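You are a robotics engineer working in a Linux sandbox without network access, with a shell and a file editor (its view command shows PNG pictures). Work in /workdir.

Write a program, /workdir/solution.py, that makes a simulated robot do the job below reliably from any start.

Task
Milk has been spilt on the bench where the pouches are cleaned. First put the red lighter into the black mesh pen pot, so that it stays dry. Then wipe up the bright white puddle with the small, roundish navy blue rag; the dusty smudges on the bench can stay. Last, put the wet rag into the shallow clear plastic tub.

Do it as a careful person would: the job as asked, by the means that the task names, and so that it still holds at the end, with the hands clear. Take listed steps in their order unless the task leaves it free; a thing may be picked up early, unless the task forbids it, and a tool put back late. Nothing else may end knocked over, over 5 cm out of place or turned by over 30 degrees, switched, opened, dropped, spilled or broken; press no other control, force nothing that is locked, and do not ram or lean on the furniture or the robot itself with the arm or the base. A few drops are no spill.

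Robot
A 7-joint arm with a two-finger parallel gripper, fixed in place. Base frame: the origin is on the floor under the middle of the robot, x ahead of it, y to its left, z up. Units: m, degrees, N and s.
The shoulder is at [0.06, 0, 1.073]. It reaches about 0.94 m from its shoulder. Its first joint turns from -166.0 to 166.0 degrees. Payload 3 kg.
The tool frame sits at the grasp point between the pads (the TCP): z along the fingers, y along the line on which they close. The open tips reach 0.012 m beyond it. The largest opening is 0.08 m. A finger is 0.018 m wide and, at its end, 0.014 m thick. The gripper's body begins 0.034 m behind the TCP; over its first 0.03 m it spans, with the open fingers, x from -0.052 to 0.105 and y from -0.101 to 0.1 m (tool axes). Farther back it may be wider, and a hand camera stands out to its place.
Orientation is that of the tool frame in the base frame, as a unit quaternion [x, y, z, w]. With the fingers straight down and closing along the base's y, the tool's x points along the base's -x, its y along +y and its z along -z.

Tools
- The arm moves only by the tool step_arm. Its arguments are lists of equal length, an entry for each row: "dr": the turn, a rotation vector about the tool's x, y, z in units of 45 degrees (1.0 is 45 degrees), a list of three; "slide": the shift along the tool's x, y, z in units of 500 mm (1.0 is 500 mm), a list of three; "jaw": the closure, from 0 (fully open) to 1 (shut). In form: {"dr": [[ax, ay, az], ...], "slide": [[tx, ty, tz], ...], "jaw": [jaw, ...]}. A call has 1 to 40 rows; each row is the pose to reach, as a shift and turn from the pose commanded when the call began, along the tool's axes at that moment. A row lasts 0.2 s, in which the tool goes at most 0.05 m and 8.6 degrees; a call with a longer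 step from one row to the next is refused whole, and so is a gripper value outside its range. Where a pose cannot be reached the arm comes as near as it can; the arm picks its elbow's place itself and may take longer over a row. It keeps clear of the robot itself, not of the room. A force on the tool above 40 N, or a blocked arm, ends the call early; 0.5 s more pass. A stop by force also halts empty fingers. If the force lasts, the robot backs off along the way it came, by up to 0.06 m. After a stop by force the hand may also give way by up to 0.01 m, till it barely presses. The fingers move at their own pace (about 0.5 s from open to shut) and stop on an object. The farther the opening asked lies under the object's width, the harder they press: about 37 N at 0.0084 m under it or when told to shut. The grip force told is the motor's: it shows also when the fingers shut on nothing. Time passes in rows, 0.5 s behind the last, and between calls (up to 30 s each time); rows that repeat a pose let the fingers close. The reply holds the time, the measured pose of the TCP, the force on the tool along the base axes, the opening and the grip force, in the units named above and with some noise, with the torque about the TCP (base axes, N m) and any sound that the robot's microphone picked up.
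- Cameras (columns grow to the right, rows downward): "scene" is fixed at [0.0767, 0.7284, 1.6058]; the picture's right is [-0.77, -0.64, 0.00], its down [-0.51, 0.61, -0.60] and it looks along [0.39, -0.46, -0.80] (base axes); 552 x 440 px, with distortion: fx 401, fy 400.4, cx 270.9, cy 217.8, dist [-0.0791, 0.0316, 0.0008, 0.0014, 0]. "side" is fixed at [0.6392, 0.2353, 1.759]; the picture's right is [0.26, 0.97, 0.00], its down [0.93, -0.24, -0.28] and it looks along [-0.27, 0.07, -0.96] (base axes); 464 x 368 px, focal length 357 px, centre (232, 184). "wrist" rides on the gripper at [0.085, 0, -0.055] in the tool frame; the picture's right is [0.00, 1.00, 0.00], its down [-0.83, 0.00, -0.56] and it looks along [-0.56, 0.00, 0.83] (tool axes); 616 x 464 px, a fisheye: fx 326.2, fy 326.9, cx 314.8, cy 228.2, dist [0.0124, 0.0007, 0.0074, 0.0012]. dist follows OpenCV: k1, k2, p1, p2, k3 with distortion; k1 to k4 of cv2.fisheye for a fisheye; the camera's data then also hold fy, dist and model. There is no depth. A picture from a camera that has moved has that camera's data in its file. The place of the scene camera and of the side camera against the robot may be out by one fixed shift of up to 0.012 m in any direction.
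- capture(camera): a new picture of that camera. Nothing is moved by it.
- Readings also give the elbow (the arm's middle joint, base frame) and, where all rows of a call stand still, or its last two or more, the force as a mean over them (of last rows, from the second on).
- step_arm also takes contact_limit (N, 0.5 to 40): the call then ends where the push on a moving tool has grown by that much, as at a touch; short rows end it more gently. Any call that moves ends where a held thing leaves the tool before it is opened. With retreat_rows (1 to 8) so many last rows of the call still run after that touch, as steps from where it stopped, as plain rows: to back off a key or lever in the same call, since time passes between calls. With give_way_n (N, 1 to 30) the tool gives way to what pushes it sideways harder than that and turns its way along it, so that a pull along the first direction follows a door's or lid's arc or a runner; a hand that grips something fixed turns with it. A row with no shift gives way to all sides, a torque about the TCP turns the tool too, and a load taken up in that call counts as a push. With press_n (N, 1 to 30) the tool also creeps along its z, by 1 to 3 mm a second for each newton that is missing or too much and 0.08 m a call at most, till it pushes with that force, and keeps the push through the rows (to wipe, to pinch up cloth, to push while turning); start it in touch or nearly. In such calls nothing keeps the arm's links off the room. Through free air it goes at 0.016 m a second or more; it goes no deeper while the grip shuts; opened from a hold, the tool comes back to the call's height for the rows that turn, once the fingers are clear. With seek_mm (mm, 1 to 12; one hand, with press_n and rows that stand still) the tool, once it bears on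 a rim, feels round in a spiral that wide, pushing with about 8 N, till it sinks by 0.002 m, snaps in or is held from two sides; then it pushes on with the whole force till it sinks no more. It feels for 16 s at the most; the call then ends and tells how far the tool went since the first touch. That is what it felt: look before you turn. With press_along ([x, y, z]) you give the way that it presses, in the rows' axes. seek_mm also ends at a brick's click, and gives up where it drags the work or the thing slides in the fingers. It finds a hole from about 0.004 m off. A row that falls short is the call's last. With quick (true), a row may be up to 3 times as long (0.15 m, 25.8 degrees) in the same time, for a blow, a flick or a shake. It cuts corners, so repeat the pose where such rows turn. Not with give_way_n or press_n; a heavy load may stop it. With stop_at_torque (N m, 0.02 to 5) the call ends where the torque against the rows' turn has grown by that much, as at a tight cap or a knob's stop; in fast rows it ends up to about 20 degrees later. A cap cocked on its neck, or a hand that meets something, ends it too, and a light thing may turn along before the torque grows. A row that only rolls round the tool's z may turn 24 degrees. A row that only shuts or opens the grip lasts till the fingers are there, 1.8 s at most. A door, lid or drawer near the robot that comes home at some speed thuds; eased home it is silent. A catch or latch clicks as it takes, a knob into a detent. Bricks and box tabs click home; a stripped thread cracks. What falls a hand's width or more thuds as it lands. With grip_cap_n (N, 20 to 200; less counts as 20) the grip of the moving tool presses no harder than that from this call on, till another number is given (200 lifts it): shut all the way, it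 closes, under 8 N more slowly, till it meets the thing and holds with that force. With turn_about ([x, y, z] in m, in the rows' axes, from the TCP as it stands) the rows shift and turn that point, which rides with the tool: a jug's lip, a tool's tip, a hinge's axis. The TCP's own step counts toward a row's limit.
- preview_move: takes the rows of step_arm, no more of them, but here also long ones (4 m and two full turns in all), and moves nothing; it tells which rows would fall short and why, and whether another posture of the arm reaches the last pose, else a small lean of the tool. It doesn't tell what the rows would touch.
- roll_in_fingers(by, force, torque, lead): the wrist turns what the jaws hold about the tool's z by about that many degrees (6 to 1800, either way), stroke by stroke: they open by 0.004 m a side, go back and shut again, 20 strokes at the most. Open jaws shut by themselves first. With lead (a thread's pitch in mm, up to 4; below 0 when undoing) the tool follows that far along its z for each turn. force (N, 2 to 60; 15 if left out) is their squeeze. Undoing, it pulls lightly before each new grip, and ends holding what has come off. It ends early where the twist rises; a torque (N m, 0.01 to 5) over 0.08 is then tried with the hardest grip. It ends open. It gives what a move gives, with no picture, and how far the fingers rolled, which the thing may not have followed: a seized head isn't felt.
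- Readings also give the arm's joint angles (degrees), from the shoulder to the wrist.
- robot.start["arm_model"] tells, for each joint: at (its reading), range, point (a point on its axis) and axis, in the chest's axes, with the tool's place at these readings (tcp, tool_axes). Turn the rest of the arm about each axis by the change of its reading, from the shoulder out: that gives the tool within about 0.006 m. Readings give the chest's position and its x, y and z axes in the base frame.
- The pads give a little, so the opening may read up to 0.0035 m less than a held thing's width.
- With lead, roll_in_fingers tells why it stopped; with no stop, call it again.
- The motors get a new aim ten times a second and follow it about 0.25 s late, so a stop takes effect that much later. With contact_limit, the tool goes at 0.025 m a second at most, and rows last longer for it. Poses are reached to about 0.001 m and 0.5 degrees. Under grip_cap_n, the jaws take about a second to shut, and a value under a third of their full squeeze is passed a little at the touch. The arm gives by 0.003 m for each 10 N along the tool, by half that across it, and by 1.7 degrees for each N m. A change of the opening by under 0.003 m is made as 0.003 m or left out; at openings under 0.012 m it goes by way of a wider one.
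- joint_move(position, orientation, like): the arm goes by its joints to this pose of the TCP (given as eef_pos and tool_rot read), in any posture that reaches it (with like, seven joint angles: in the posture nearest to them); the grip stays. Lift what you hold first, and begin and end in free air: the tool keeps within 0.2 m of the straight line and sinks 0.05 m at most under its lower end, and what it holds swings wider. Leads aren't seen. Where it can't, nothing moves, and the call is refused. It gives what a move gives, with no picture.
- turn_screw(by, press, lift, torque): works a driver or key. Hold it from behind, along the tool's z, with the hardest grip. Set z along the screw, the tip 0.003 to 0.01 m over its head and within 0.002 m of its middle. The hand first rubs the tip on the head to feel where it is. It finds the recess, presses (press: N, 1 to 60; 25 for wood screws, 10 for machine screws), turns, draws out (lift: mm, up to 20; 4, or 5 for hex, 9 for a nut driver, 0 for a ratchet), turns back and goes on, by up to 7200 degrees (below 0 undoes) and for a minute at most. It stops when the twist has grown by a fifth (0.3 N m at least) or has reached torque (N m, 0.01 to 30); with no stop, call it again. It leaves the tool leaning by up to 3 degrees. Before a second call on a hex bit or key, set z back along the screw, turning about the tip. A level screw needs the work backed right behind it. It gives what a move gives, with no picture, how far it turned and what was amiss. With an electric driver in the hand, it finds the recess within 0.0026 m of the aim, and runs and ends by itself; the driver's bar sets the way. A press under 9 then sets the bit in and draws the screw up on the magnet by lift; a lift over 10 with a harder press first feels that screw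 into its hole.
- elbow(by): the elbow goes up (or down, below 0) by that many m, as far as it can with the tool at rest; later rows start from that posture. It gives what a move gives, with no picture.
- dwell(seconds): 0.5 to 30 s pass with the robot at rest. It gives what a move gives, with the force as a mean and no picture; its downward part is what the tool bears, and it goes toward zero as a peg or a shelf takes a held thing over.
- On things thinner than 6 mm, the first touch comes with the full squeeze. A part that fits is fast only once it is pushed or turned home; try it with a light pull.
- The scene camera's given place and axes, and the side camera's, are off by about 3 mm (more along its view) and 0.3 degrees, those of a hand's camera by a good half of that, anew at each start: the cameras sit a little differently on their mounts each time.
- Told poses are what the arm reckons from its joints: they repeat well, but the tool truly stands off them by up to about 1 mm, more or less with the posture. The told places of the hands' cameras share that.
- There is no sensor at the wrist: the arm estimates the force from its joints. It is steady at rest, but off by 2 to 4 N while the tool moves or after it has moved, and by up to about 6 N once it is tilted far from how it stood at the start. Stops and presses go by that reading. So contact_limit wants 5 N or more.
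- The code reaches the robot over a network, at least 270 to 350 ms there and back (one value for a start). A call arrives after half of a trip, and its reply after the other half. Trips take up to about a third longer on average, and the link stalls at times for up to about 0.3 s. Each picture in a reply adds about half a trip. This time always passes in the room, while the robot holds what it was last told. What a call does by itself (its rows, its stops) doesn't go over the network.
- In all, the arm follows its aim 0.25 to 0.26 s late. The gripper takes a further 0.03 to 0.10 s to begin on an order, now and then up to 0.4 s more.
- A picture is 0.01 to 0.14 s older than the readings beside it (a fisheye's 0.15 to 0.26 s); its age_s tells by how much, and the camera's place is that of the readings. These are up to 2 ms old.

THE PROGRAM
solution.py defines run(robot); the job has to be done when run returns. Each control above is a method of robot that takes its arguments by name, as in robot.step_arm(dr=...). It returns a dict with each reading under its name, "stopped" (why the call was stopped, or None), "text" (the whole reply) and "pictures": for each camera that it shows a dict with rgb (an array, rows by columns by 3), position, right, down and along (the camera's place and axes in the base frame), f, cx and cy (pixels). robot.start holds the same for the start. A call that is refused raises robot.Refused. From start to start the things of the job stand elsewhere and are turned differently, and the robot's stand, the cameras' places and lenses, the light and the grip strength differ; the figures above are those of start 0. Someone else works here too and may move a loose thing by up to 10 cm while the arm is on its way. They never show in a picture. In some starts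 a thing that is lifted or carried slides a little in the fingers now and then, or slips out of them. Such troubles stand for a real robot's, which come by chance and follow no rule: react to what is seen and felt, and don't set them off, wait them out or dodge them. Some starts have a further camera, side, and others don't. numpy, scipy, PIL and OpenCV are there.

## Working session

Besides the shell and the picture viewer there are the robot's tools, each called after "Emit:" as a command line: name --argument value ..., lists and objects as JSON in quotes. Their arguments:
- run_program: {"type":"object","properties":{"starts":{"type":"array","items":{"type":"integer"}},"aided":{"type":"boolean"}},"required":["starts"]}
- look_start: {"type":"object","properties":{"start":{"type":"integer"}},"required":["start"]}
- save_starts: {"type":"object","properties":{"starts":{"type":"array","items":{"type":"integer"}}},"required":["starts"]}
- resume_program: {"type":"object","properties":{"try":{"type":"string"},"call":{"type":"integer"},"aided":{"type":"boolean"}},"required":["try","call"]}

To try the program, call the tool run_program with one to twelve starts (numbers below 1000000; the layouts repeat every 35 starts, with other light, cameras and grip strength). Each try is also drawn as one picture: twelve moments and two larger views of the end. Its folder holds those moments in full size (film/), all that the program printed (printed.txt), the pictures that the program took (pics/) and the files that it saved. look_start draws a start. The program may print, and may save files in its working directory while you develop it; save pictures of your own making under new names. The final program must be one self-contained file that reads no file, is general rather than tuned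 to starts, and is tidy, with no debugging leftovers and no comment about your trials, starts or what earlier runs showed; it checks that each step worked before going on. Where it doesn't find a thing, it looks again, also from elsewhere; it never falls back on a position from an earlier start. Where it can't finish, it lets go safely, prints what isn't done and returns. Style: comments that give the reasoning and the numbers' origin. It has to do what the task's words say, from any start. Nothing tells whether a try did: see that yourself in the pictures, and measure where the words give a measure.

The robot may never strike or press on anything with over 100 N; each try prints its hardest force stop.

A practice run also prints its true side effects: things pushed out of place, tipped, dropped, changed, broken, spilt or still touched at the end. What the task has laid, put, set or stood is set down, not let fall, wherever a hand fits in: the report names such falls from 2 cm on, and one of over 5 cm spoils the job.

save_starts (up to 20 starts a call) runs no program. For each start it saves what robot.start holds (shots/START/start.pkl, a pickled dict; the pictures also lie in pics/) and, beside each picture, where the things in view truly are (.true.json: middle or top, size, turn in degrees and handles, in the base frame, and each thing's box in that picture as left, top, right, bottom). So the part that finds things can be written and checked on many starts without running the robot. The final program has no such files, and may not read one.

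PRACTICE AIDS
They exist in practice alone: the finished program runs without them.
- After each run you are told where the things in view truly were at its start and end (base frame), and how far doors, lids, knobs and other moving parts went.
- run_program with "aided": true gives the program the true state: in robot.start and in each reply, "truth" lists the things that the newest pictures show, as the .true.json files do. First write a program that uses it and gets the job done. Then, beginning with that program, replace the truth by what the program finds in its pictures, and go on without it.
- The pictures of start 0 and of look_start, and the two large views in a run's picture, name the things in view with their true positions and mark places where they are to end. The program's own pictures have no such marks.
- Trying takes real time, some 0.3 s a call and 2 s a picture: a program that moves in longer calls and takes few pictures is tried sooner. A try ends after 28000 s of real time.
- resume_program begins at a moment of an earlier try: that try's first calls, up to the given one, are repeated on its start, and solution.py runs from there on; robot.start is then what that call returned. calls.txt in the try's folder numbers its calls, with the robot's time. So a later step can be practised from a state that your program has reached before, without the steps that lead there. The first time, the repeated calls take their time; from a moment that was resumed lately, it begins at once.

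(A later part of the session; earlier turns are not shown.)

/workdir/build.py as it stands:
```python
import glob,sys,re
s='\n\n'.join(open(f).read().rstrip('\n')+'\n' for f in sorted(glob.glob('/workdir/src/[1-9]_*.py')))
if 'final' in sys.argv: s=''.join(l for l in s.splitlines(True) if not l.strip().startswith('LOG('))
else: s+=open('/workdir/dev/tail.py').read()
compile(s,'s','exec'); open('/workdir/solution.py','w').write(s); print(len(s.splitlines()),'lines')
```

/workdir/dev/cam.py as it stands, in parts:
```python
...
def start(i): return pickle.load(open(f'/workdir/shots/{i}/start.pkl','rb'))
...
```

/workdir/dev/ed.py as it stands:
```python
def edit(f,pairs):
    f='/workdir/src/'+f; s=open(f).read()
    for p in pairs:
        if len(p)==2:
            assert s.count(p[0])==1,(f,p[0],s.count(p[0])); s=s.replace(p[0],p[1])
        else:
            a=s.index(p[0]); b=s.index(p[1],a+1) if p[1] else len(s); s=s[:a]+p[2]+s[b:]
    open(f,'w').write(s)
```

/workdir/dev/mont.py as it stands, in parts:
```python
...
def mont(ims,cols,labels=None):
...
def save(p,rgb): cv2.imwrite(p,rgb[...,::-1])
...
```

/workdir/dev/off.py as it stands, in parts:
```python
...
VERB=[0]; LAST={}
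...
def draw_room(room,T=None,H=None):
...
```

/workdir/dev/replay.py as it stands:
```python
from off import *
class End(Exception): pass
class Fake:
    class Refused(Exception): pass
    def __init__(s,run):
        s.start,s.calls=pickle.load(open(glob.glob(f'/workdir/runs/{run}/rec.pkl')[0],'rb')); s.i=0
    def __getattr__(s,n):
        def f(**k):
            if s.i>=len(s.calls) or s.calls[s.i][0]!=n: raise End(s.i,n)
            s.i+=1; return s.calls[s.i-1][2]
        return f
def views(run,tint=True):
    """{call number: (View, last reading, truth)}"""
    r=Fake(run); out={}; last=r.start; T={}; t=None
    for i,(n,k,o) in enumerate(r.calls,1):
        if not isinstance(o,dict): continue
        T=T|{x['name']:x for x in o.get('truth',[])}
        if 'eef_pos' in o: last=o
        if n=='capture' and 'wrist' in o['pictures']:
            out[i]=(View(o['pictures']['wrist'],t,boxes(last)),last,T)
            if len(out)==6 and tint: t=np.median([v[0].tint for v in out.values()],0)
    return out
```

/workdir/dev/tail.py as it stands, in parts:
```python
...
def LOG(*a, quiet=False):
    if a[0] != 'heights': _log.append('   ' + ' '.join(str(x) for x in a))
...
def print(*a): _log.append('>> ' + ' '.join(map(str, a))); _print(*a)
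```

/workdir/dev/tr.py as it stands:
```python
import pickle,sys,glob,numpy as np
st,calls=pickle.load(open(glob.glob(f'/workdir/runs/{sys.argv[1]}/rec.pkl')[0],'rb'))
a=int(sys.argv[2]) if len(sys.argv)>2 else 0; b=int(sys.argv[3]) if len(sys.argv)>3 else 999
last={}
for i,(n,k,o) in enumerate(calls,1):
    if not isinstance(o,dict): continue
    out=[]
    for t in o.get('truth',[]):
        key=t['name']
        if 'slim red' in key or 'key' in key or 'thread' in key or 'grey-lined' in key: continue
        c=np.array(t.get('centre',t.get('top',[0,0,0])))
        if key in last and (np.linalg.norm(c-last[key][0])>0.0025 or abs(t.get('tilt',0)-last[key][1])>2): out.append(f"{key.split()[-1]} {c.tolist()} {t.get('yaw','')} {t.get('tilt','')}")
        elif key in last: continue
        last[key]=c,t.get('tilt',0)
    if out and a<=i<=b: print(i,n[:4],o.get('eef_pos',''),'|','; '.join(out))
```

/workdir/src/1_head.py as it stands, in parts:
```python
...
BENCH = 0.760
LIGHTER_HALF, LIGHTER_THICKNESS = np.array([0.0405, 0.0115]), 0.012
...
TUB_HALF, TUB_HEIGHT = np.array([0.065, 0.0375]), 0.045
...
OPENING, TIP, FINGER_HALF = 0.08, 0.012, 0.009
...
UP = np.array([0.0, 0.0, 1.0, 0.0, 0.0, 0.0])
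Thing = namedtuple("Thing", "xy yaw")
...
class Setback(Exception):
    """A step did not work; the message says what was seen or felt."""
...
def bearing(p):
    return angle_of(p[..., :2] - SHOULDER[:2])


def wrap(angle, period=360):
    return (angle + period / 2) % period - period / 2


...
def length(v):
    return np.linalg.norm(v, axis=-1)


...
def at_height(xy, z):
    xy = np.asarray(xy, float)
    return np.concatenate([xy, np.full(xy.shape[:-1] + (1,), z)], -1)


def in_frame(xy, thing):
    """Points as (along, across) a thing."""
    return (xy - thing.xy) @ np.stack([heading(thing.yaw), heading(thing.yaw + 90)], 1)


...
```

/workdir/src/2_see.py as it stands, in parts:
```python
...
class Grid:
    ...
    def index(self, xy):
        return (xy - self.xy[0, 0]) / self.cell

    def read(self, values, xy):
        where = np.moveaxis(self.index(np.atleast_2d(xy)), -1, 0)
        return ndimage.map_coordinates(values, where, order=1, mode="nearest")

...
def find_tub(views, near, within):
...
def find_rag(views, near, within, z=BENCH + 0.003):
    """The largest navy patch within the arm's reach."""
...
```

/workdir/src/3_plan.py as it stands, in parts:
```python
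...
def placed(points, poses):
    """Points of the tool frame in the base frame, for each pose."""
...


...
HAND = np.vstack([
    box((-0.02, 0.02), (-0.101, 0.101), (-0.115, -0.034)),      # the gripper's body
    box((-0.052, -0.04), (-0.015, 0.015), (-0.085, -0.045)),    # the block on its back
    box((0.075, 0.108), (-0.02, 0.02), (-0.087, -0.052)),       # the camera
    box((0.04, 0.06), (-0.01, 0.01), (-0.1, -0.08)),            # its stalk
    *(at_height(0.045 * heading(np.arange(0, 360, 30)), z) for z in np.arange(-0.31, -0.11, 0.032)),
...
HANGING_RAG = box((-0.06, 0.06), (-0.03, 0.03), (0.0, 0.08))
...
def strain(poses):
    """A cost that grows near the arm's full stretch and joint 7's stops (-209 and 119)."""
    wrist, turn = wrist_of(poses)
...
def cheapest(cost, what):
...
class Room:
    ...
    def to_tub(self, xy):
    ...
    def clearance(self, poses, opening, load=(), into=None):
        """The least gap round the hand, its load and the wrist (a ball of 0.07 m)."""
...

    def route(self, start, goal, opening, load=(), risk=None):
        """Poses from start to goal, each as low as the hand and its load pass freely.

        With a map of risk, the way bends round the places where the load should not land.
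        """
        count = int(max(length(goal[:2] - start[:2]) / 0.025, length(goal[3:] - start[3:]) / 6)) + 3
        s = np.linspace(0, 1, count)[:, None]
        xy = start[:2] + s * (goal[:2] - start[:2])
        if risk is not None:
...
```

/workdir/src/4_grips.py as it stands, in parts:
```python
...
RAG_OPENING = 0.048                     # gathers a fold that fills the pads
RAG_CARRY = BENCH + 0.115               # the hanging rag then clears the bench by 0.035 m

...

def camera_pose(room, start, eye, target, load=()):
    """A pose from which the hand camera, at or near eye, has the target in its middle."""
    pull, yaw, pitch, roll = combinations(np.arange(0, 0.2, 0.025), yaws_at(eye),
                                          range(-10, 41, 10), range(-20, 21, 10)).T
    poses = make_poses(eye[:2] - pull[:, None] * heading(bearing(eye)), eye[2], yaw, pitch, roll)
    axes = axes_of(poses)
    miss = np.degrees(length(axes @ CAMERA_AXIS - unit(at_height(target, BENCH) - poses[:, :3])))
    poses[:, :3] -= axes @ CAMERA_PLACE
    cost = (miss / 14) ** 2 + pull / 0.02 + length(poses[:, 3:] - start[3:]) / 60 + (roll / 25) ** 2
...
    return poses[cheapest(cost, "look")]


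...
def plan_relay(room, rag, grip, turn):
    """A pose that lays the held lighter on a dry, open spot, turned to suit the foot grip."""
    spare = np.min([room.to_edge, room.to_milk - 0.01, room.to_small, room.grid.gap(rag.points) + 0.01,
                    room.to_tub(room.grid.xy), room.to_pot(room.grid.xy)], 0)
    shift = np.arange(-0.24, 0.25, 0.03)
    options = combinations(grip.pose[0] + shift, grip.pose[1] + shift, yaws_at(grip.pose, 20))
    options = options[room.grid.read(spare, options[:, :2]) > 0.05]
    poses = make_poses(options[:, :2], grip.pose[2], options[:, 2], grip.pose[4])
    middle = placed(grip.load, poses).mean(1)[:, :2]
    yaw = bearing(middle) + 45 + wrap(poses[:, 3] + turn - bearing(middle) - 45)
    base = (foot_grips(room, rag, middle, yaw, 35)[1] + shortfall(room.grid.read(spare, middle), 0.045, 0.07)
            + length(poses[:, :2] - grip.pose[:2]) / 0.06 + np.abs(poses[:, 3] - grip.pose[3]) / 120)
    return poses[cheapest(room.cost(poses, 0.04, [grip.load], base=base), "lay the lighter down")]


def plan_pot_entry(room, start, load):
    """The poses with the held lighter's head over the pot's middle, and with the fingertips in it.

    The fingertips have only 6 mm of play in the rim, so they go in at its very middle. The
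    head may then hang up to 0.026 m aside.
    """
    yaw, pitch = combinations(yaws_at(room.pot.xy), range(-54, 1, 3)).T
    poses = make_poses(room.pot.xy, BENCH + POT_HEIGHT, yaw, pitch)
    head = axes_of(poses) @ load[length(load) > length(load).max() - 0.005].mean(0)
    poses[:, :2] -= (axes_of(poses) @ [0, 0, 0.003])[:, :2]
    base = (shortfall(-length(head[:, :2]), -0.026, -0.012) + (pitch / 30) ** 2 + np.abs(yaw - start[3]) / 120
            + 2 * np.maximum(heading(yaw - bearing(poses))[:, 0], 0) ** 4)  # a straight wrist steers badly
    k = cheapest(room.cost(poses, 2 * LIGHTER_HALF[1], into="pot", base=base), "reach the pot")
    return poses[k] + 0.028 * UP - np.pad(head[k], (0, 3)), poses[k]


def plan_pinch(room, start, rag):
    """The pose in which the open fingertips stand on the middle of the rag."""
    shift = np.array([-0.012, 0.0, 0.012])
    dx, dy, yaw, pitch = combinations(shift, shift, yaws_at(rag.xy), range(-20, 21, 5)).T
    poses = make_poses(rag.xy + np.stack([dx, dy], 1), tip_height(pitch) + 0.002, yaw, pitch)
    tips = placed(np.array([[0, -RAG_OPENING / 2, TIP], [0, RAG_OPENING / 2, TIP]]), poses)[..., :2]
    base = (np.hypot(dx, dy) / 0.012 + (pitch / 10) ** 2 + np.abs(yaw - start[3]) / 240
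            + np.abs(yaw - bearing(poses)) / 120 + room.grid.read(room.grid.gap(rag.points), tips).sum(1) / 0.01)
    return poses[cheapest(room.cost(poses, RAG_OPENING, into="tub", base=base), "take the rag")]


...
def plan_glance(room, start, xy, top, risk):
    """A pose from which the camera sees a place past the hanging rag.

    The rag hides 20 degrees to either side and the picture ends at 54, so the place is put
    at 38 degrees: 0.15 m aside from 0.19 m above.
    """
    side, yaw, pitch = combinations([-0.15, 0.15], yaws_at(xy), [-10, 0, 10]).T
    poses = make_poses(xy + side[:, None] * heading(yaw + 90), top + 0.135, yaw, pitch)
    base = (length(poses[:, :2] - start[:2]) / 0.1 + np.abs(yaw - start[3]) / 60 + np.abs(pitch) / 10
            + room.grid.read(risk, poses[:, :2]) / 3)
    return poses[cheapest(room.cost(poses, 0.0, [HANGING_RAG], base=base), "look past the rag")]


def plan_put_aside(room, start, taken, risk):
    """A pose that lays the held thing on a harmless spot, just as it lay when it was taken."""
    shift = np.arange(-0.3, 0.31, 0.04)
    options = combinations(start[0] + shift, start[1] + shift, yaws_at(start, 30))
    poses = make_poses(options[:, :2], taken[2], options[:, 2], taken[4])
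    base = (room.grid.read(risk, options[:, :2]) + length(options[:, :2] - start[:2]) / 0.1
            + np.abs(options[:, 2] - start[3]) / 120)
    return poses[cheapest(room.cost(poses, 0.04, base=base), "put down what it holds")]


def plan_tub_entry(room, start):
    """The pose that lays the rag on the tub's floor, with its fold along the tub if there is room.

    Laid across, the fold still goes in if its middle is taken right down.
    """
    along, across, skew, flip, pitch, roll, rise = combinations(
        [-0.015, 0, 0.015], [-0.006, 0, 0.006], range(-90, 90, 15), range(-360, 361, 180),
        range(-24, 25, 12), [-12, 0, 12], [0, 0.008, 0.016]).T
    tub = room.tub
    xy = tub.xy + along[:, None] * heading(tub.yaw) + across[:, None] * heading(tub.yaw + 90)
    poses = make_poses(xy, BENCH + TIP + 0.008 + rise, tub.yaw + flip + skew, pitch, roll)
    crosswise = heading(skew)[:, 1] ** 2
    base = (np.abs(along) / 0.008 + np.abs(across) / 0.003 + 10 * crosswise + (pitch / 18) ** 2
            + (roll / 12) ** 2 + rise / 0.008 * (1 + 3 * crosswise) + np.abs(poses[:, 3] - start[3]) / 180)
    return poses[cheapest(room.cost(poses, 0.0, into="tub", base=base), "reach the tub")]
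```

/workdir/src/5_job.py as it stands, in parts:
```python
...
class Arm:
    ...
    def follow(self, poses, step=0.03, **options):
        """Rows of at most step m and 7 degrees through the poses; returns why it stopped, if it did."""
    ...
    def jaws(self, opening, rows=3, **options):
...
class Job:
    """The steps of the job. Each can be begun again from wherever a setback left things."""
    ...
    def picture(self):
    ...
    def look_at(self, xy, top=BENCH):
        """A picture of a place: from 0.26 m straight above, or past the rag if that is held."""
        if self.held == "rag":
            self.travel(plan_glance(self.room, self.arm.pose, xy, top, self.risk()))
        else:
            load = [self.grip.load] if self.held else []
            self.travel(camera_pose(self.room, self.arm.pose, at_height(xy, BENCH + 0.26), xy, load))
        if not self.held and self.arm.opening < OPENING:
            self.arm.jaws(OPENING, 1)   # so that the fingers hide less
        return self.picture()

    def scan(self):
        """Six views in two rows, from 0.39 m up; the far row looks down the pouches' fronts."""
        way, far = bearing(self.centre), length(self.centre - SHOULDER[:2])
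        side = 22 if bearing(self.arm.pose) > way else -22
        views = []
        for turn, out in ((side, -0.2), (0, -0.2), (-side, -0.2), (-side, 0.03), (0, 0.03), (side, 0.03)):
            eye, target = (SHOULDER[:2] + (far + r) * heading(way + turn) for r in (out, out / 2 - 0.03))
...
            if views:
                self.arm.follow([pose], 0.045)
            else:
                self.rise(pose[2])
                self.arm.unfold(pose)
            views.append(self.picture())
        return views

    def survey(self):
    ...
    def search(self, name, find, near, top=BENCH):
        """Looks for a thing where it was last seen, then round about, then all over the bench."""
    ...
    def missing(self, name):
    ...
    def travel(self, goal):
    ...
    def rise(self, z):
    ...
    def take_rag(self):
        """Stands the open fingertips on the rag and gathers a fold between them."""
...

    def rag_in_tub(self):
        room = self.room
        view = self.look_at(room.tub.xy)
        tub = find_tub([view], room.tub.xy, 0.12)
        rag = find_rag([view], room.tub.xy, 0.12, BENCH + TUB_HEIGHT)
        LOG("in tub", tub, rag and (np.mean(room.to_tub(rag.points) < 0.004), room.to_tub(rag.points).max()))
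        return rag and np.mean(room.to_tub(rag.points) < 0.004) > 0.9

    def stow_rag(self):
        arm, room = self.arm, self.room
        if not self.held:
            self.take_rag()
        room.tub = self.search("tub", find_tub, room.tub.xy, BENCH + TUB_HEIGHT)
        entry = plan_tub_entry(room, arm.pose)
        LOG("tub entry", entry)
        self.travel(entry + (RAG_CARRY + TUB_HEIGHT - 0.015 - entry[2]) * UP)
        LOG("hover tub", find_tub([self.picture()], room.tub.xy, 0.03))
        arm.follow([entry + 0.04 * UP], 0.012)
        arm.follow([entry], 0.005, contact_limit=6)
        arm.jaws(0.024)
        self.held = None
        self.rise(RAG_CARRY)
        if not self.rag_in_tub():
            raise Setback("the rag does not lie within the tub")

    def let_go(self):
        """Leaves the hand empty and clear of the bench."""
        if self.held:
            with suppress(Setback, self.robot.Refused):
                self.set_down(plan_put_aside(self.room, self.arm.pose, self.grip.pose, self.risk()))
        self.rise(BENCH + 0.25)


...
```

Emit:
run_program --starts '[0,51,19]' --aided true

```text
start 0: the program ran to its end; ended at 298 s after 88 calls; force stops 0; side effects: clear tub was pushed out of place; clear tub is still touched; rag is still touched; picture: runs/010_start0/film.png
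truly, at the start (base frame, m): gas lighter middle [0.366, 0.572, 0.766], turned -165.0 degrees; pen pot middle [0.479, 0.381, 0.809], turned 44.0 degrees; navy wiping rag middle [0.525, 0.543, 0.761], its own corners [[0.46, 0.506, 0.761], [0.504, 0.468, 0.761], [0.603, 0.532, 0.761], [0.524, 0.618, 0.761]], 100% lying open; clear plastic tub middle [0.66, 0.185, 0.782], turned -142.0 degrees
truly, at the end (base frame, m): gas lighter middle [0.474, 0.379, 0.799], turned 171.0 degrees; pen pot middle [0.479, 0.381, 0.809], turned 44.0 degrees; navy wiping rag middle [0.784, 0.117, 0.996], its own corners [[0.731, 0.132, 0.989], [0.752, 0.08, 0.993], [0.801, 0.107, 0.99], [0.807, 0.147, 0.986]], 48% lying open; clear plastic tub middle [0.79, 0.122, 1.006], turned -170.0 degrees; wooden toggle middle [0.742, 0.106, 0.762], turned -45.0 degrees; small toothbrush for seams middle [0.728, 0.064, 0.764], turned -45.0 degrees; tape roll on its spool middle [0.998, 0.041, 0.842], turned 172.0 degrees; teal plastic cup middle [1.027, -0.01, 0.831], turned -45.0 degrees; tape dispenser middle [1.022, 0.026, 0.805], turned -45.0 degrees; slim red pouch middle [0.813, 0.399, 0.818]; slim red pouch middle [0.813, 0.399, 0.779]; deep teal pouch middle [0.718, 0.481, 0.87]
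truly, parts that move: lighter key slides from 0 (shut) to 5 (open) mm: -0 at the start, -0 to -0 on the way, -0 at the end
the rag does not lie within the tub; trying again
the rag is not where it was; trying again
the rag is not where it was; trying again
the rag is not where it was; trying again
the rag is not where it was; trying again
the rag is not where it was. Not done: the rag into the tub

start 51: the program ran to its end; ended at 179 s after 66 calls; force stops 0; side effects: none; picture: runs/010_start51/film.png
truly, at the start (base frame, m): gas lighter middle [0.396, 0.651, 0.766], turned 53.0 degrees; pen pot middle [0.509, 0.403, 0.809], turned -16.0 degrees; navy wiping rag middle [0.56, 0.579, 0.761], its own corners [[0.495, 0.542, 0.761], [0.539, 0.504, 0.761], [0.638, 0.567, 0.761], [0.559, 0.654, 0.761]], 100% lying open; clear plastic tub middle [0.699, 0.369, 0.782], turned 136.0 degrees; grey-lined red pouch middle [0.063, 0.851, 0.847]
truly, at the end (base frame, m): gas lighter middle [0.497, 0.402, 0.803], turned 171.0 degrees; pen pot middle [0.509, 0.403, 0.809], turned -16.0 degrees; navy wiping rag middle [0.693, 0.376, 0.774], its own corners [[0.709, 0.314, 0.774], [0.713, 0.328, 0.765], [0.699, 0.411, 0.803], [0.685, 0.414, 0.765]], 43% lying open; clear plastic tub middle [0.695, 0.368, 0.782], turned 136.0 degrees; deep teal pouch middle [0.753, 0.517, 0.87]; slim red pouch middle [0.848, 0.435, 0.818]; slim red pouch middle [0.848, 0.435, 0.779]; tailor's chalk middle [0.5, 0.5, 0.763], turned 35.0 degrees; shallow teal pouch middle [0.79, 0.591, 0.82]; wooden toggle middle [0.778, 0.142, 0.762], turned -45.0 degrees; slim red pouch middle [0.78, 0.62, 0.778]; small toothbrush for seams middle [0.763, 0.1, 0.764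], turned -45.0 degrees; narrow teal pouch middle [0.742, 0.753, 0.81]
truly, parts that move: lighter key slides from 0 (shut) to 5 (open) mm: -0 at the start, -0 to -0 on the way, -0 at the end; spray trigger turns from 0 (shut) to 20 (open) degrees: -0 at the start, -0 to -0 on the way, -0 at the end
done

start 19: the program ran to its end; ended at 209 s after 85 calls; force stops 0; side effects: none; picture: runs/010_start19/film.png
truly, at the start (base frame, m): gas lighter middle [0.314, 0.594, 0.766], turned 175.0 degrees; pen pot middle [0.529, 0.46, 0.809], turned 138.0 degrees; navy wiping rag middle [0.56, 0.649, 0.761], its own corners [[0.495, 0.613, 0.761], [0.539, 0.575, 0.761], [0.638, 0.638, 0.761], [0.559, 0.725, 0.761]], 100% lying open; clear plastic tub middle [0.655, 0.543, 0.782], turned 46.0 degrees
truly, at the end (base frame, m): gas lighter middle [0.54, 0.466, 0.804], turned 46.0 degrees; pen pot middle [0.529, 0.46, 0.809], turned 138.0 degrees; navy wiping rag middle [0.44, 0.659, 0.768], its own corners [[0.451, 0.597, 0.773], [0.421, 0.617, 0.762], [0.488, 0.674, 0.761], [0.445, 0.678, 0.761]], 46% lying open; clear plastic tub middle [0.655, 0.543, 0.782], turned 46.0 degrees; black-lined red pouch middle [0.415, 0.829, 0.828]; tailor's chalk middle [0.5, 0.571, 0.763], turned 35.0 degrees; snippet of thread middle [0.47, 0.557, 0.76]; snippet of thread middle [0.508, 0.537, 0.76]; lighter key middle [0.536, 0.452, 0.77], slid to -0.0 (shut 0.0, open 0.005); deep teal pouch middle [0.753, 0.588, 0.87]; shallow teal pouch middle [0.79, 0.662, 0.82]; narrow teal pouch middle [0.742, 0.824, 0.81]; spray head middle [0.299, 1.018, 0.912], turned 93.0 degrees; slim red pouch middle [0.78, 0.691, 0.778]; spray bottle middle [0.299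, 1.003, 0.823], turned 93.0 degrees; spray trigger middle [0.298, 1.04, 0.895], turned to -0.0 degrees (shut 0.0, open 20.0)
truly, parts that move: lighter key slides from 0 (shut) to 5 (open) mm: -0 at the start, -0 to -0 on the way, -0 at the end; spray trigger turns from 0 (shut) to 20 (open) degrees: -0 at the start, -0 to -0 on the way, -0 at the end
the lighter is not where it was; trying again
some milk is left; trying again
found no room for the hand to reach the tub; trying again
found no room for the hand to reach the tub; trying again
found no room for the hand to reach the tub; trying again
found no room for the hand to reach the tub; trying again
found no room for the hand to reach the tub; trying again
found no room for the hand to reach the tub. Not done: the rag into the tub
```

```bash
cd /workdir; cat > dev/lg.sh <<'E'
#!/bin/bash
# lg.sh run from-pattern [count]
sed -n "/$2/,\$p" /workdir/runs/$1/log.txt | grep -v -e 'cheapest look 0' -e '^   bar' -e '^   white' | sed -e "s/{'camera': 'wrist'}//; s/Thing(xy=array//; s/step_ //; s/np.float64//g; s/contact_limit/cl/" | cut -c1-165 | head -${3:-40}
E
chmod +x dev/lg.sh; dev/lg.sh 010_start0 'milk' 22; python dev/tr.py 010_start0 48 62; echo; dev/lg.sh 010_start51 'milk' 22; echo; dev/lg.sh 010_start19 'take the rag' 40; cd dev;  python - <<'E'
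from replay import *
ims=[];L=[]
import re
for run,n in (('010_start0',4),('010_start51',4),('010_start19',4)):
    r=Fake(run); t=open(f'../runs/{run}/log.txt').read(); i0=int(re.search(r'(\d+) capture[^\n]*\n   milk',t)[1])
    c=[i for i,x in enumerate(r.calls,1) if x[0]=='capture' and i>=i0][:n]
    ims+=[r.calls[i-1][2]['pictures']['wrist']['rgb'] for i in c]; L+=[f'{run[4:]} {i}' for i in c]
save('a.png',cv2.resize(mont(ims,4,L),None,fx=.75,fy=.75,interpolation=cv2.INTER_AREA))
E
```

```text
   milk 0 0.05240377183490493
   cheapest look past the rag 6.694998016368275 94 126
43 30  t125.5 p[0.5802, 0.3148, 0.9412] F[0.6, -1.0, -0.5] w0.0035/37.0 q[10, 20, 22, 113, -10, 48, 6]  
44 capture 
   tub ([0.6586, 0.1861]), yaw=38.0) 0.8332498073577881
   cheapest reach the tub 0.029831357731136165 5917 24300
   tub entry [ 0.6586  0.1861  0.78   38.      0.      0.    ]
45 13  t132.2 p[0.6577, 0.1859, 0.9047] F[0.8, -0.3, 0.1] w0.0035/37.0 q[0, 26, 18, 110, -11, 46, -13]  
46 capture 
   tub ([0.6586, 0.1861]), yaw=38.0) 0.693885326385498
   hover tub ([0.6586, 0.1861]), yaw=38.0)
47 8  t136.1 p[0.6586, 0.186, 0.8195] F[0.6, -0.3, -0.2] w0.0035/36.9 q[1, 36, 17, 109, -16, 37, -10]  
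48 8 {'cl': 6} t139.1 p[0.6593, 0.1868, 0.7841] F[1.3, -0.9, -0.2] w0.0035/37.5 q[2, 40, 15, 108, -18, 34, -10] stopped in row 8: the force on the tool changed by as
49 3  t145.3 p[0.6586, 0.1863, 0.7843] F[1.5, -0.9, 0.1] w0.02/0.0 q[2, 40, 15, 108, -18, 34, -10]  
50 7  t147.6 p[0.6586, 0.1864, 0.8742] F[1.3, -0.5, -1.7] w0.02/0.0 q[0, 30, 18, 110, -14, 42, -12]  
51 11  t151.6 p[0.69, 0.2203, 0.9297] F[0.7, 0.1, -1.1] w0.02/0.0 q[15, 51, 14, 60, -22, 98, -18]  
52 1  t157.6 p[0.6898, 0.2198, 0.9305] F[0.9, 0.9, -0.5] w0.0205/0.1 q[15, 51, 14, 61, -21, 98, -18]  
53 capture 
   tub ([0.6186, 0.1971]), yaw=138.0) 0.4698214530944824
   in tub ([0.6186, 0.1971]), yaw=138.0) ((0.4312080536912752), (0.08474961629872005))
>> the rag does not lie within the tub; trying again
   cheapest look 1.5475373865323403 4614 5040
48 step [0.6593, 0.1868, 0.7841] | rag [0.657, 0.176, 0.772]  
50 step [0.6586, 0.1864, 0.8742] | rag [0.656, 0.176, 0.863]  ; tub [0.659, 0.185, 0.873] -142.0 2
51 step [0.69, 0.2203, 0.9297] | rag [0.687, 0.206, 0.924]  ; tub [0.691, 0.219, 0.929] -133.0 30
54 step [0.7253, 0.1901, 0.93] | rag [0.712, 0.192, 0.924]  ; tub [0.724, 0.188, 0.929] 139.0 30
56 step [0.7633, 0.1392, 0.929] | rag [0.752, 0.145, 0.923]  ; tub [0.762, 0.138, 0.928] 120.0 30
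58 step [0.7702, 0.1296, 0.8444] | rag [0.764, 0.121, 0.833]  ; tub [0.771, 0.127, 0.843] -169.0 3
60 step [0.7615, 0.175, 0.9296] | rag [0.771, 0.163, 0.923]  ; tub [0.764, 0.174, 0.928] -80.0 30

   milk 0 0.01597787678598863
   cheapest look past the rag 7.662489046123541 47 126
55 37  t147.0 p[0.5698, 0.2941, 0.94] F[-0.4, 1.2, 0.2] w0.0028/43.0 q[-12, 22, 44, 117, -20, 49, -76]  
56 capture 
   tub ([0.6987, 0.3689]), yaw=136.0) 0.6100495457649231
   cheapest reach the tub 14.168099461729813 315 24300
   tub entry [  0.6987   0.3689   0.78    76.     -24.       0.    ]
57 21  t155.4 p[0.6983, 0.3688, 0.9052] F[0.4, -0.6, 0.3] w0.0028/43.1 q[-4, 44, 37, 95, -10, 32, -47]  
58 capture 
   tub ([0.6987, 0.3689]), yaw=136.0) 0.48536446690559387
   hover tub ([0.6987, 0.3689]), yaw=136.0)
59 8  t159.4 p[0.6986, 0.3686, 0.8199] F[-1.0, 1.0, 0.1] w0.0028/43.3 q[0, 53, 33, 93, -12, 26, -48]  
60 8 {'cl': 6} t162.2 p[0.699, 0.3689, 0.7828] F[0.7, 2.1, 2.1] w0.0028/43.2 q[1, 57, 31, 91, -13, 24, -48] stopped in row 8: the force on the tool changed by as muc
61 3  t163.9 p[0.6981, 0.3693, 0.7818] F[1.2, 0.3, 0.5] w0.0238/0.2 q[1, 57, 31, 91, -13, 24, -48]  
62 7  t166.2 p[0.6988, 0.3684, 0.8749] F[-0.3, 0.3, -1.5] w0.0238/0.1 q[-2, 47, 35, 94, -10, 31, -47]  
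   cheapest look 2.0366965502271626 3735 5040
63 26  t173.3 p[0.6521, 0.3698, 0.9299] F[0.5, -0.2, -0.4] w0.0238/0.0 q[4, 32, 32, 106, -64, 33, -101]  
64 1  t174.9 p[0.652, 0.3698, 0.9301] F[0.3, -1.1, -1.3] w0.0794/0.2 q[4, 32, 32, 106, -63, 33, -101]  
65 capture 
   tub ([0.6937, 0.3669]), yaw=136.0) 0.7646045684814453
   in tub ([0.6937, 0.3669]), yaw=136.0) ((1.0), (-0.005277797564038629))
>> done

   cheapest take the rag 3.7571796174550762 56 1701
48 25  t110.7 p[0.5483, 0.6382, 0.846] F[1.8, 0.0, 1.5] w0.048/0.1 q[46, 60, 12, 60, -20, 53, 40]  
49 capture 
   pot ([0.6381, 0.5423]), yaw=0.0) 0.18075969815254211
   rag [0.5605 0.65  ] [0.56  0.651] [  0.5485   0.638    0.7754  22.4044 -10.       0.    ]
50 3  t112.9 p[0.5478, 0.6382, 0.7903] F[0.8, -0.7, 1.7] w0.048/0.1 q[47, 66, 11, 59, -20, 48, 40]  
51 3 {'cl': 6} t114.5 p[0.549, 0.638, 0.7779] F[-0.6, -1.4, 1.5] w0.048/0.0 q[47, 68, 11, 57, -20, 48, 40]  
52 5 {'press_n': 6} t116.4 p[0.5491, 0.6384, 0.7755] F[-0.2, -1.3, 6.1] w0.048/0.2 q[47, 68, 11, 56, -20, 48, 41]  
53 2 {'press_n': 6} t122.5 p[0.5494, 0.6384, 0.7755] F[0.7, -1.5, 5.7] w0.003/10.8 q[47, 68, 11, 56, -20, 49, 41]  
54 7  t124.7 p[0.5491, 0.6374, 0.8707] F[1.6, -1.2, 0.9] w0.003/10.7 q[46, 58, 12, 61, -18, 54, 40]  
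   cheapest wipe 0.8670392521146487 130 1512
55 39  t135.1 p[0.165, 0.7474, 0.875] F[0.1, -0.9, 2.1] w0.003/10.6 q[65, 54, 26, 70, -24, 61, 20]  
56 7  t137.4 p[0.1899, 0.7389, 0.7823] F[1.6, -2.0, 4.1] w0.003/10.6 q[65, 61, 23, 70, -25, 54, 19]  
57 5 {'press_n': 5} t139.3 p[0.19, 0.7397, 0.7821] F[1.8, 0.4, 5.3] w0.003/11.3 q[64, 62, 23, 70, -25, 53, 19]  
58 33 {'press_n': 5} t146.8 p[0.3331, 0.6672, 0.7757] F[-2.0, -0.3, 5.5] w0.003/11.0 q[52, 56, 21, 80, -24, 48, 7]  
59 7  t149.0 p[0.3341, 0.6672, 0.8733] F[-0.4, 0.9, 1.8] w0.003/10.4 q[50, 46, 24, 83, -21, 55, 6]  
   cheapest look past the rag 0.9174187568743425 64 126
60 9  t151.9 p[0.4251, 0.6617, 0.8956] F[1.0, -1.2, 1.7] w0.003/10.0 q[46, 51, 22, 70, -20, 63, -2]  
61 capture 
   milk 48 0.027285557472165597
>> some milk is left; trying again
   cheapest wipe 0.03413639393496552 290 1512
62 6  t156.0 p[0.4136, 0.6599, 0.8749] F[2.0, 1.0, 0.4] w0.003/10.2 q[47, 51, 21, 73, -19, 59, 3]  
63 7  t158.4 p[0.3899, 0.6681, 0.7824] F[0.1, 0.1, 4.4] w0.003/10.3 q[50, 60, 19, 72, -21, 52, 6]  
64 5 {'press_n': 5} t160.3 p[0.3904, 0.668, 0.781] F[0.4, 0.2, 4.7] w0.003/10.3 q[50, 60, 19, 72, -21, 52, 5]  
65 15 {'press_n': 5} t164.1 p[0.3184, 0.7095, 0.7781] F[2.2, -0.1, 5.1] w0.003/9.9 q[57, 62, 19, 68, -21, 54, 11]  
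66 7  t166.4 p[0.3175, 0.7087, 0.8733] F[2.9, -1.4, 1.7] w0.003/10.1 q[56, 52, 21, 71, -19, 60, 10]  
   cheapest look past the rag 1.2378976213231714 64 126
67 10  t169.5 p[0.4261, 0.6625, 0.8941] F[0.4, 0.1, 0.8] w0.003/10.3 q[47, 51, 21, 70, -18, 62, -3]  
68 capture 
   milk 0 0.030265014897287126
   cheapest look past the rag 3.1310569008341047 11 126
69 12  t173.6 p[0.5116, 0.5891, 0.9411] F[0.1, 0.6, 0.5] w0.003/11.2 q[38, 44, 21, 74, -16, 64, -12]  
70 capture 
   tub ([0.6526, 0.5443]), yaw=46.0) 0.5328351855278015
>> found no room for the hand to reach the tub; trying again
   cheapest look past the rag 1.9945788740602637 11 126
71 6  t177.9 p[0.5091, 0.5892, 0.9399] F[1.8, 0.9, 2.4] w0.003/11.0 q[38, 44, 21, 74, -16, 64, -12]  
72 capture 
   tub ([0.6526, 0.5443]), yaw=46.0) 0.5283780694007874
```

View /workdir/dev/a.png

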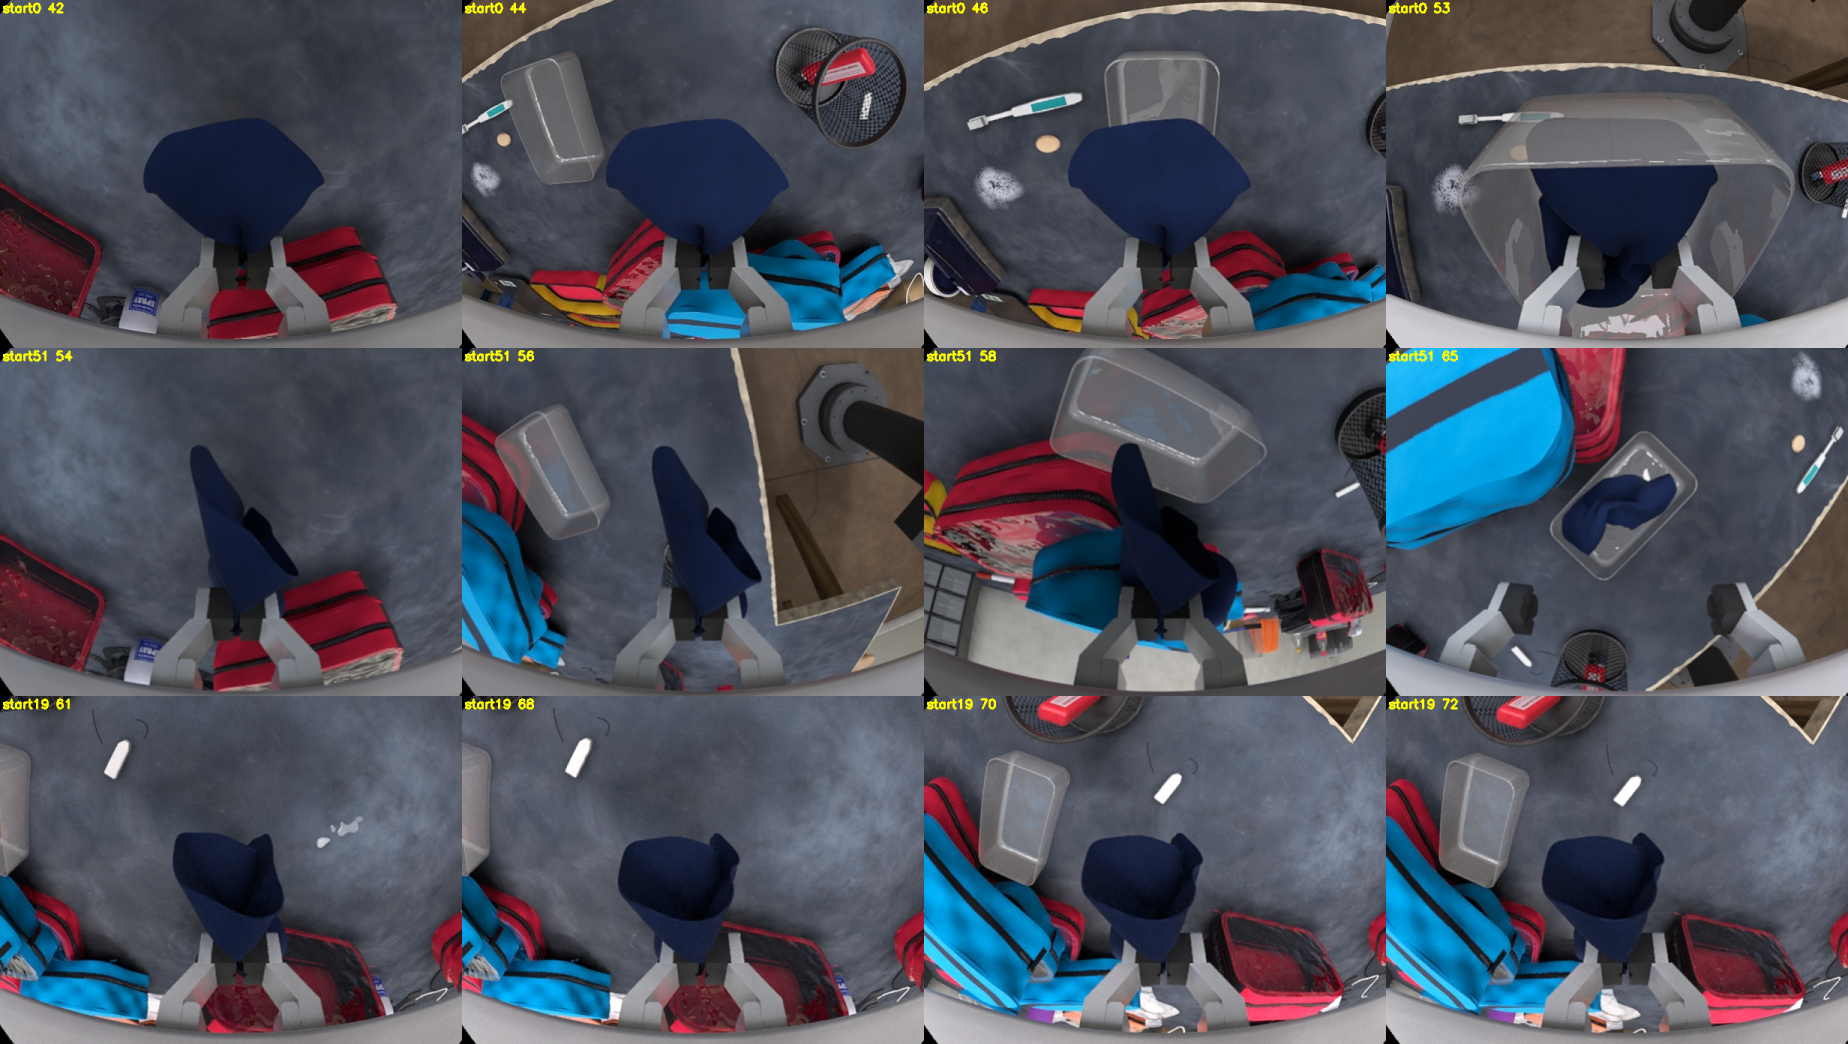

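```bash
cd /workdir/dev; python - <<'E'
from ed import edit
edit('3_plan.py',[
('    def route(','''    def choose(self, what, poses, opening, base, load=(), into=None):
        """The index of the cheapest pose. Those whose base cost rules them out are skipped."""
        cost, order = np.full(len(poses), np.inf), np.argsort(base)
        for part in np.array_split(order, len(order) // 1000 + 1):
            if len(part) and base[part[0]] < cost.min():
                cost[part] = self.cost(poses[part], opening, load, into, base[part])
        return cheapest(cost, what)

    def route(''')])
edit('4_grips.py',[
('''    cost = room.cost(poses, OPENING, load, base=cost) if room else cost + strain(poses)
    return poses[cheapest(cost, "look")]
''','''    if room is None:
        return poses[cheapest(cost + strain(poses), "look")]
    return poses[room.choose("look", poses, OPENING, cost, load)]
'''),
('cheapest(room.cost(poses, 0.04, [grip.load], base=base), "lay the lighter down")','room.choose("lay the lighter down", poses, 0.04, base, [grip.load])'),
('cheapest(room.cost(poses, 2 * LIGHTER_HALF[1], into="pot", base=base), "reach the pot")','room.choose("reach the pot", poses, 2 * LIGHTER_HALF[1], base, into="pot")'),
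('cheapest(room.cost(poses, RAG_OPENING, into="tub", base=base), "take the rag")','room.choose("take the rag", poses, RAG_OPENING, base, into="tub")'),
('cheapest(room.cost(poses, 0.0, [HANGING_RAG], base=base), "look past the rag")','room.choose("look past the rag", poses, 0.0, base, [HANGING_RAG])'),
('cheapest(room.cost(poses, 0.04, base=base), "put down what it holds")','room.choose("put down what it holds", poses, 0.04, base)'),
('cheapest(room.cost(poses, 0.0, into="tub", base=base), "reach the tub")','room.choose("reach the tub", poses, TUB_OPENING, base, into="tub")'),
('''        [-0.015, 0, 0.015], [-0.006, 0, 0.006], range(-90, 90, 15), range(-360, 361, 180),
        range(-24, 25, 12), [-12, 0, 12], [0, 0.008, 0.016]).T
    tub = room.tub
''','''        np.linspace(-0.03, 0.03, 7), [-0.007, 0, 0.007], range(-90, 90, 10), [-180, 0, 180],
        range(-36, 25, 12), [-12, 0, 12], [0, 0.008, 0.02, 0.035, 0.05]).T
    tub = room.tub
    yaw = bearing(tub.xy) + wrap(tub.yaw - bearing(tub.xy), 180) + flip + skew
'''),
('BENCH + TIP + 0.008 + rise, tub.yaw + flip + skew,','BENCH + TIP + 0.012 + rise, yaw,'),
('rise / 0.008 * (1 + 3 * crosswise)','rise / 0.008 * (1 + 3 * crosswise) + (rise / 0.02) ** 2'),
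('RAG_CARRY = BENCH','TUB_OPENING = 0.012                     # from 0.02 m on, the fingers jam between the tub\'s walls\nRAG_CARRY = BENCH'),
])
E
python - <<'E'
from replay import *
r=Fake('010_start19'); j=Job(r); j.survey(); room=j.room; VERB[0]=1
t=time.time(); e=plan_tub_entry(room,np.array([.5,.6,.94,60,0,0])); print(e,in_frame(e[:2],room.tub),room.clearance(e[None],.012,into='tub'),time.time()-t)
T=views('010_start19')[12][2]
im=np.ascontiguousarray(np.rot90(draw_room(room,T),-1)); im=cv2.resize(im,None,fx=2,fy=2,interpolation=0)
for p in room.grid.index(placed(HAND,e)[:,:2]): cv2.circle(im,(int(p[1]*4+2),int(p[0]*4+2)),1,(255,255,255))
V=[x[2]['pictures']['wrist']['rgb'] for x in r.calls if x[0]=='capture'][:6]
save('a.png',mont([np.rot90(im),cv2.resize(mont(V,2),None,fx=.69,fy=.69)],2))
E
```

```text
Traceback (most recent call last):
  File "<stdin>", line 3, in <module>
  File "/workdir/src/4_grips.py", line 178, in plan_tub_entry
    return poses[room.choose("reach the tub", poses, TUB_OPENING, base, into="tub")]
                 ~~~~~~~~~~~^^^^^^^^^^^^^^^^^^^^^^^^^^^^^^^^^^^^^^^^^^^^^^^^^^^^^^^
  File "/workdir/src/3_plan.py", line 170, in choose
    return cheapest(cost, what)
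  File "/workdir/src/3_plan.py", line 99, in cheapest
    raise Setback(f"found no room for the hand to {what}")
off.Setback: found no room for the hand to reach the tub
```

```bash
cd /workdir/dev; cat > room.py <<'E'
from replay import *
ims=[]
for run in sys.argv[1:]:
    r=Fake(run); j=Job(r); j.survey(); room=j.room
    ims.append(draw_room(room,views(run)[12][2])[20:420,20:440])
if len(ims)==1:
    V=[x[2]['pictures']['wrist']['rgb'] for x in r.calls if x[0]=='capture'][:6]
    save('a.png',mont([cv2.resize(ims[0],None,fx=2,fy=2,interpolation=0),cv2.resize(mont(V,2),None,fx=.62,fy=.62)],2))
else: save('a.png',mont(ims,4,sys.argv[1:]))
E
python room.py 010_start19
```

```text
(no output)
```

View /workdir/dev/a.png

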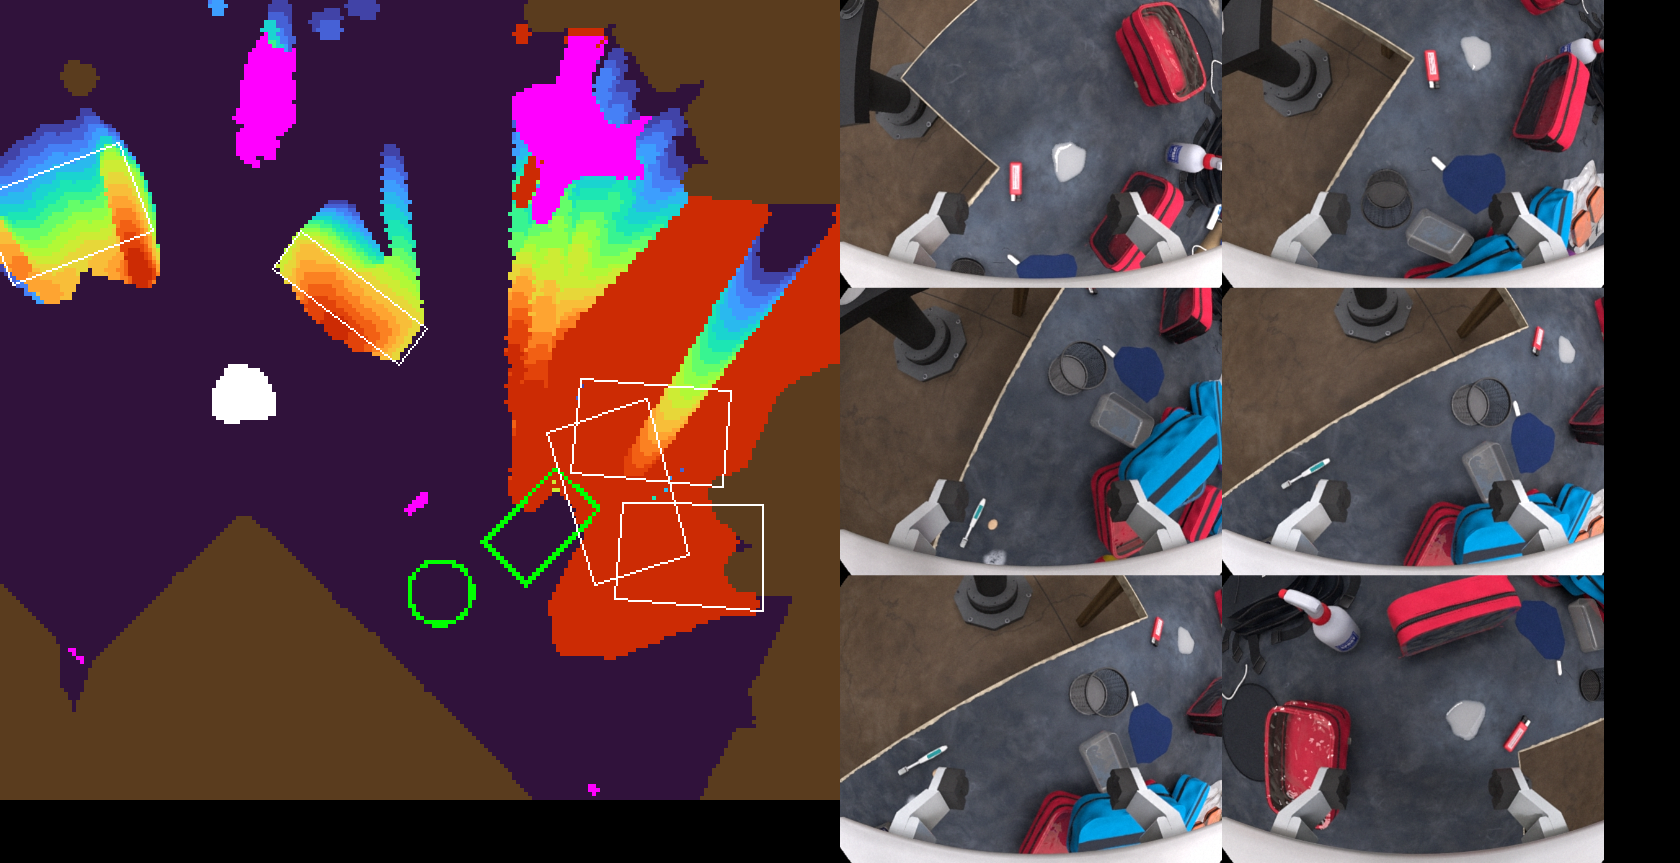

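```bash
cd /workdir/dev; python - <<'E'
from ed import edit
edit('4_grips.py',[
('def camera_pose(room, start, eye, target, load=()):','def camera_pose(room, angles, eye, target, load=()):'),
('has the target in its middle."""','has the target in its middle.\n\n    Of such poses, one near the given yaw, pitch and roll is preferred.\n    """'),
('pull / 0.02 + length(poses[:, 3:] - start[3:]) / 60','pull / 0.01 + length(poses[:, 3:] - angles) / 60'),
])
edit('5_job.py',[
('camera_pose(self.room, self.arm.pose, at','camera_pose(self.room, self.arm.pose[3:], at'),
('''            pose = camera_pose(None, self.arm.pose, at_height(eye, BENCH + 0.39), target)
''','''            # The camera only gets as far as the second row on the hand's outer side.
            angles = [way + turn + (120 if out > 0 else 15), 30, 0]
            pose = camera_pose(None, angles, at_height(eye, BENCH + 0.39), target)
'''),
('    def rag_in_tub','    def let_go','''    def rag_in_tub(self):
        room = self.room
        view = self.look_at(room.tub.xy)
        room.tub = find_tub([view], room.tub.xy, 0.12) or room.tub
        rag = find_rag([view], room.tub.xy, 0.12, BENCH + TUB_HEIGHT)
        LOG("in tub", rag and (np.mean(room.to_tub(rag.points) < 0.004), room.to_tub(rag.points).max()))
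        return rag and np.mean(room.to_tub(rag.points) < 0.004) > 0.9

    def stow_rag(self):
        arm, room = self.arm, self.room
        if not self.held:
            self.take_rag()
        if "tub" in self.lost:
            room.tub = self.search("tub", find_tub, room.tub.xy, BENCH + TUB_HEIGHT)
        entry = plan_tub_entry(room, arm.pose)
        LOG("tub entry", entry, in_frame(entry[:2], room.tub), wrap(entry[3] - room.tub.yaw, 180))
        self.travel(entry + (RAG_CARRY + TUB_HEIGHT - 0.015 - entry[2]) * UP)
        seen = find_tub([self.picture()], room.tub.xy, 0.02)
        if not seen or length(seen.xy - room.tub.xy) > 0.01 or abs(wrap(seen.yaw - room.tub.yaw, 180)) > 8:
            raise self.missing("tub")
        arm.follow([entry + 0.04 * UP], 0.012)
        arm.follow([entry], 0.005, contact_limit=6)
        arm.jaws(TUB_OPENING, 1)
        self.held = None
        self.rise(BENCH + TUB_HEIGHT + 0.004)
        arm.jaws(0.028, 1)
        self.rise(RAG_CARRY)
        if not self.rag_in_tub():
            raise Setback("the rag does not lie within the tub")

'''),
])
E
cd ..; python build.py
```

```text
1266 lines
```

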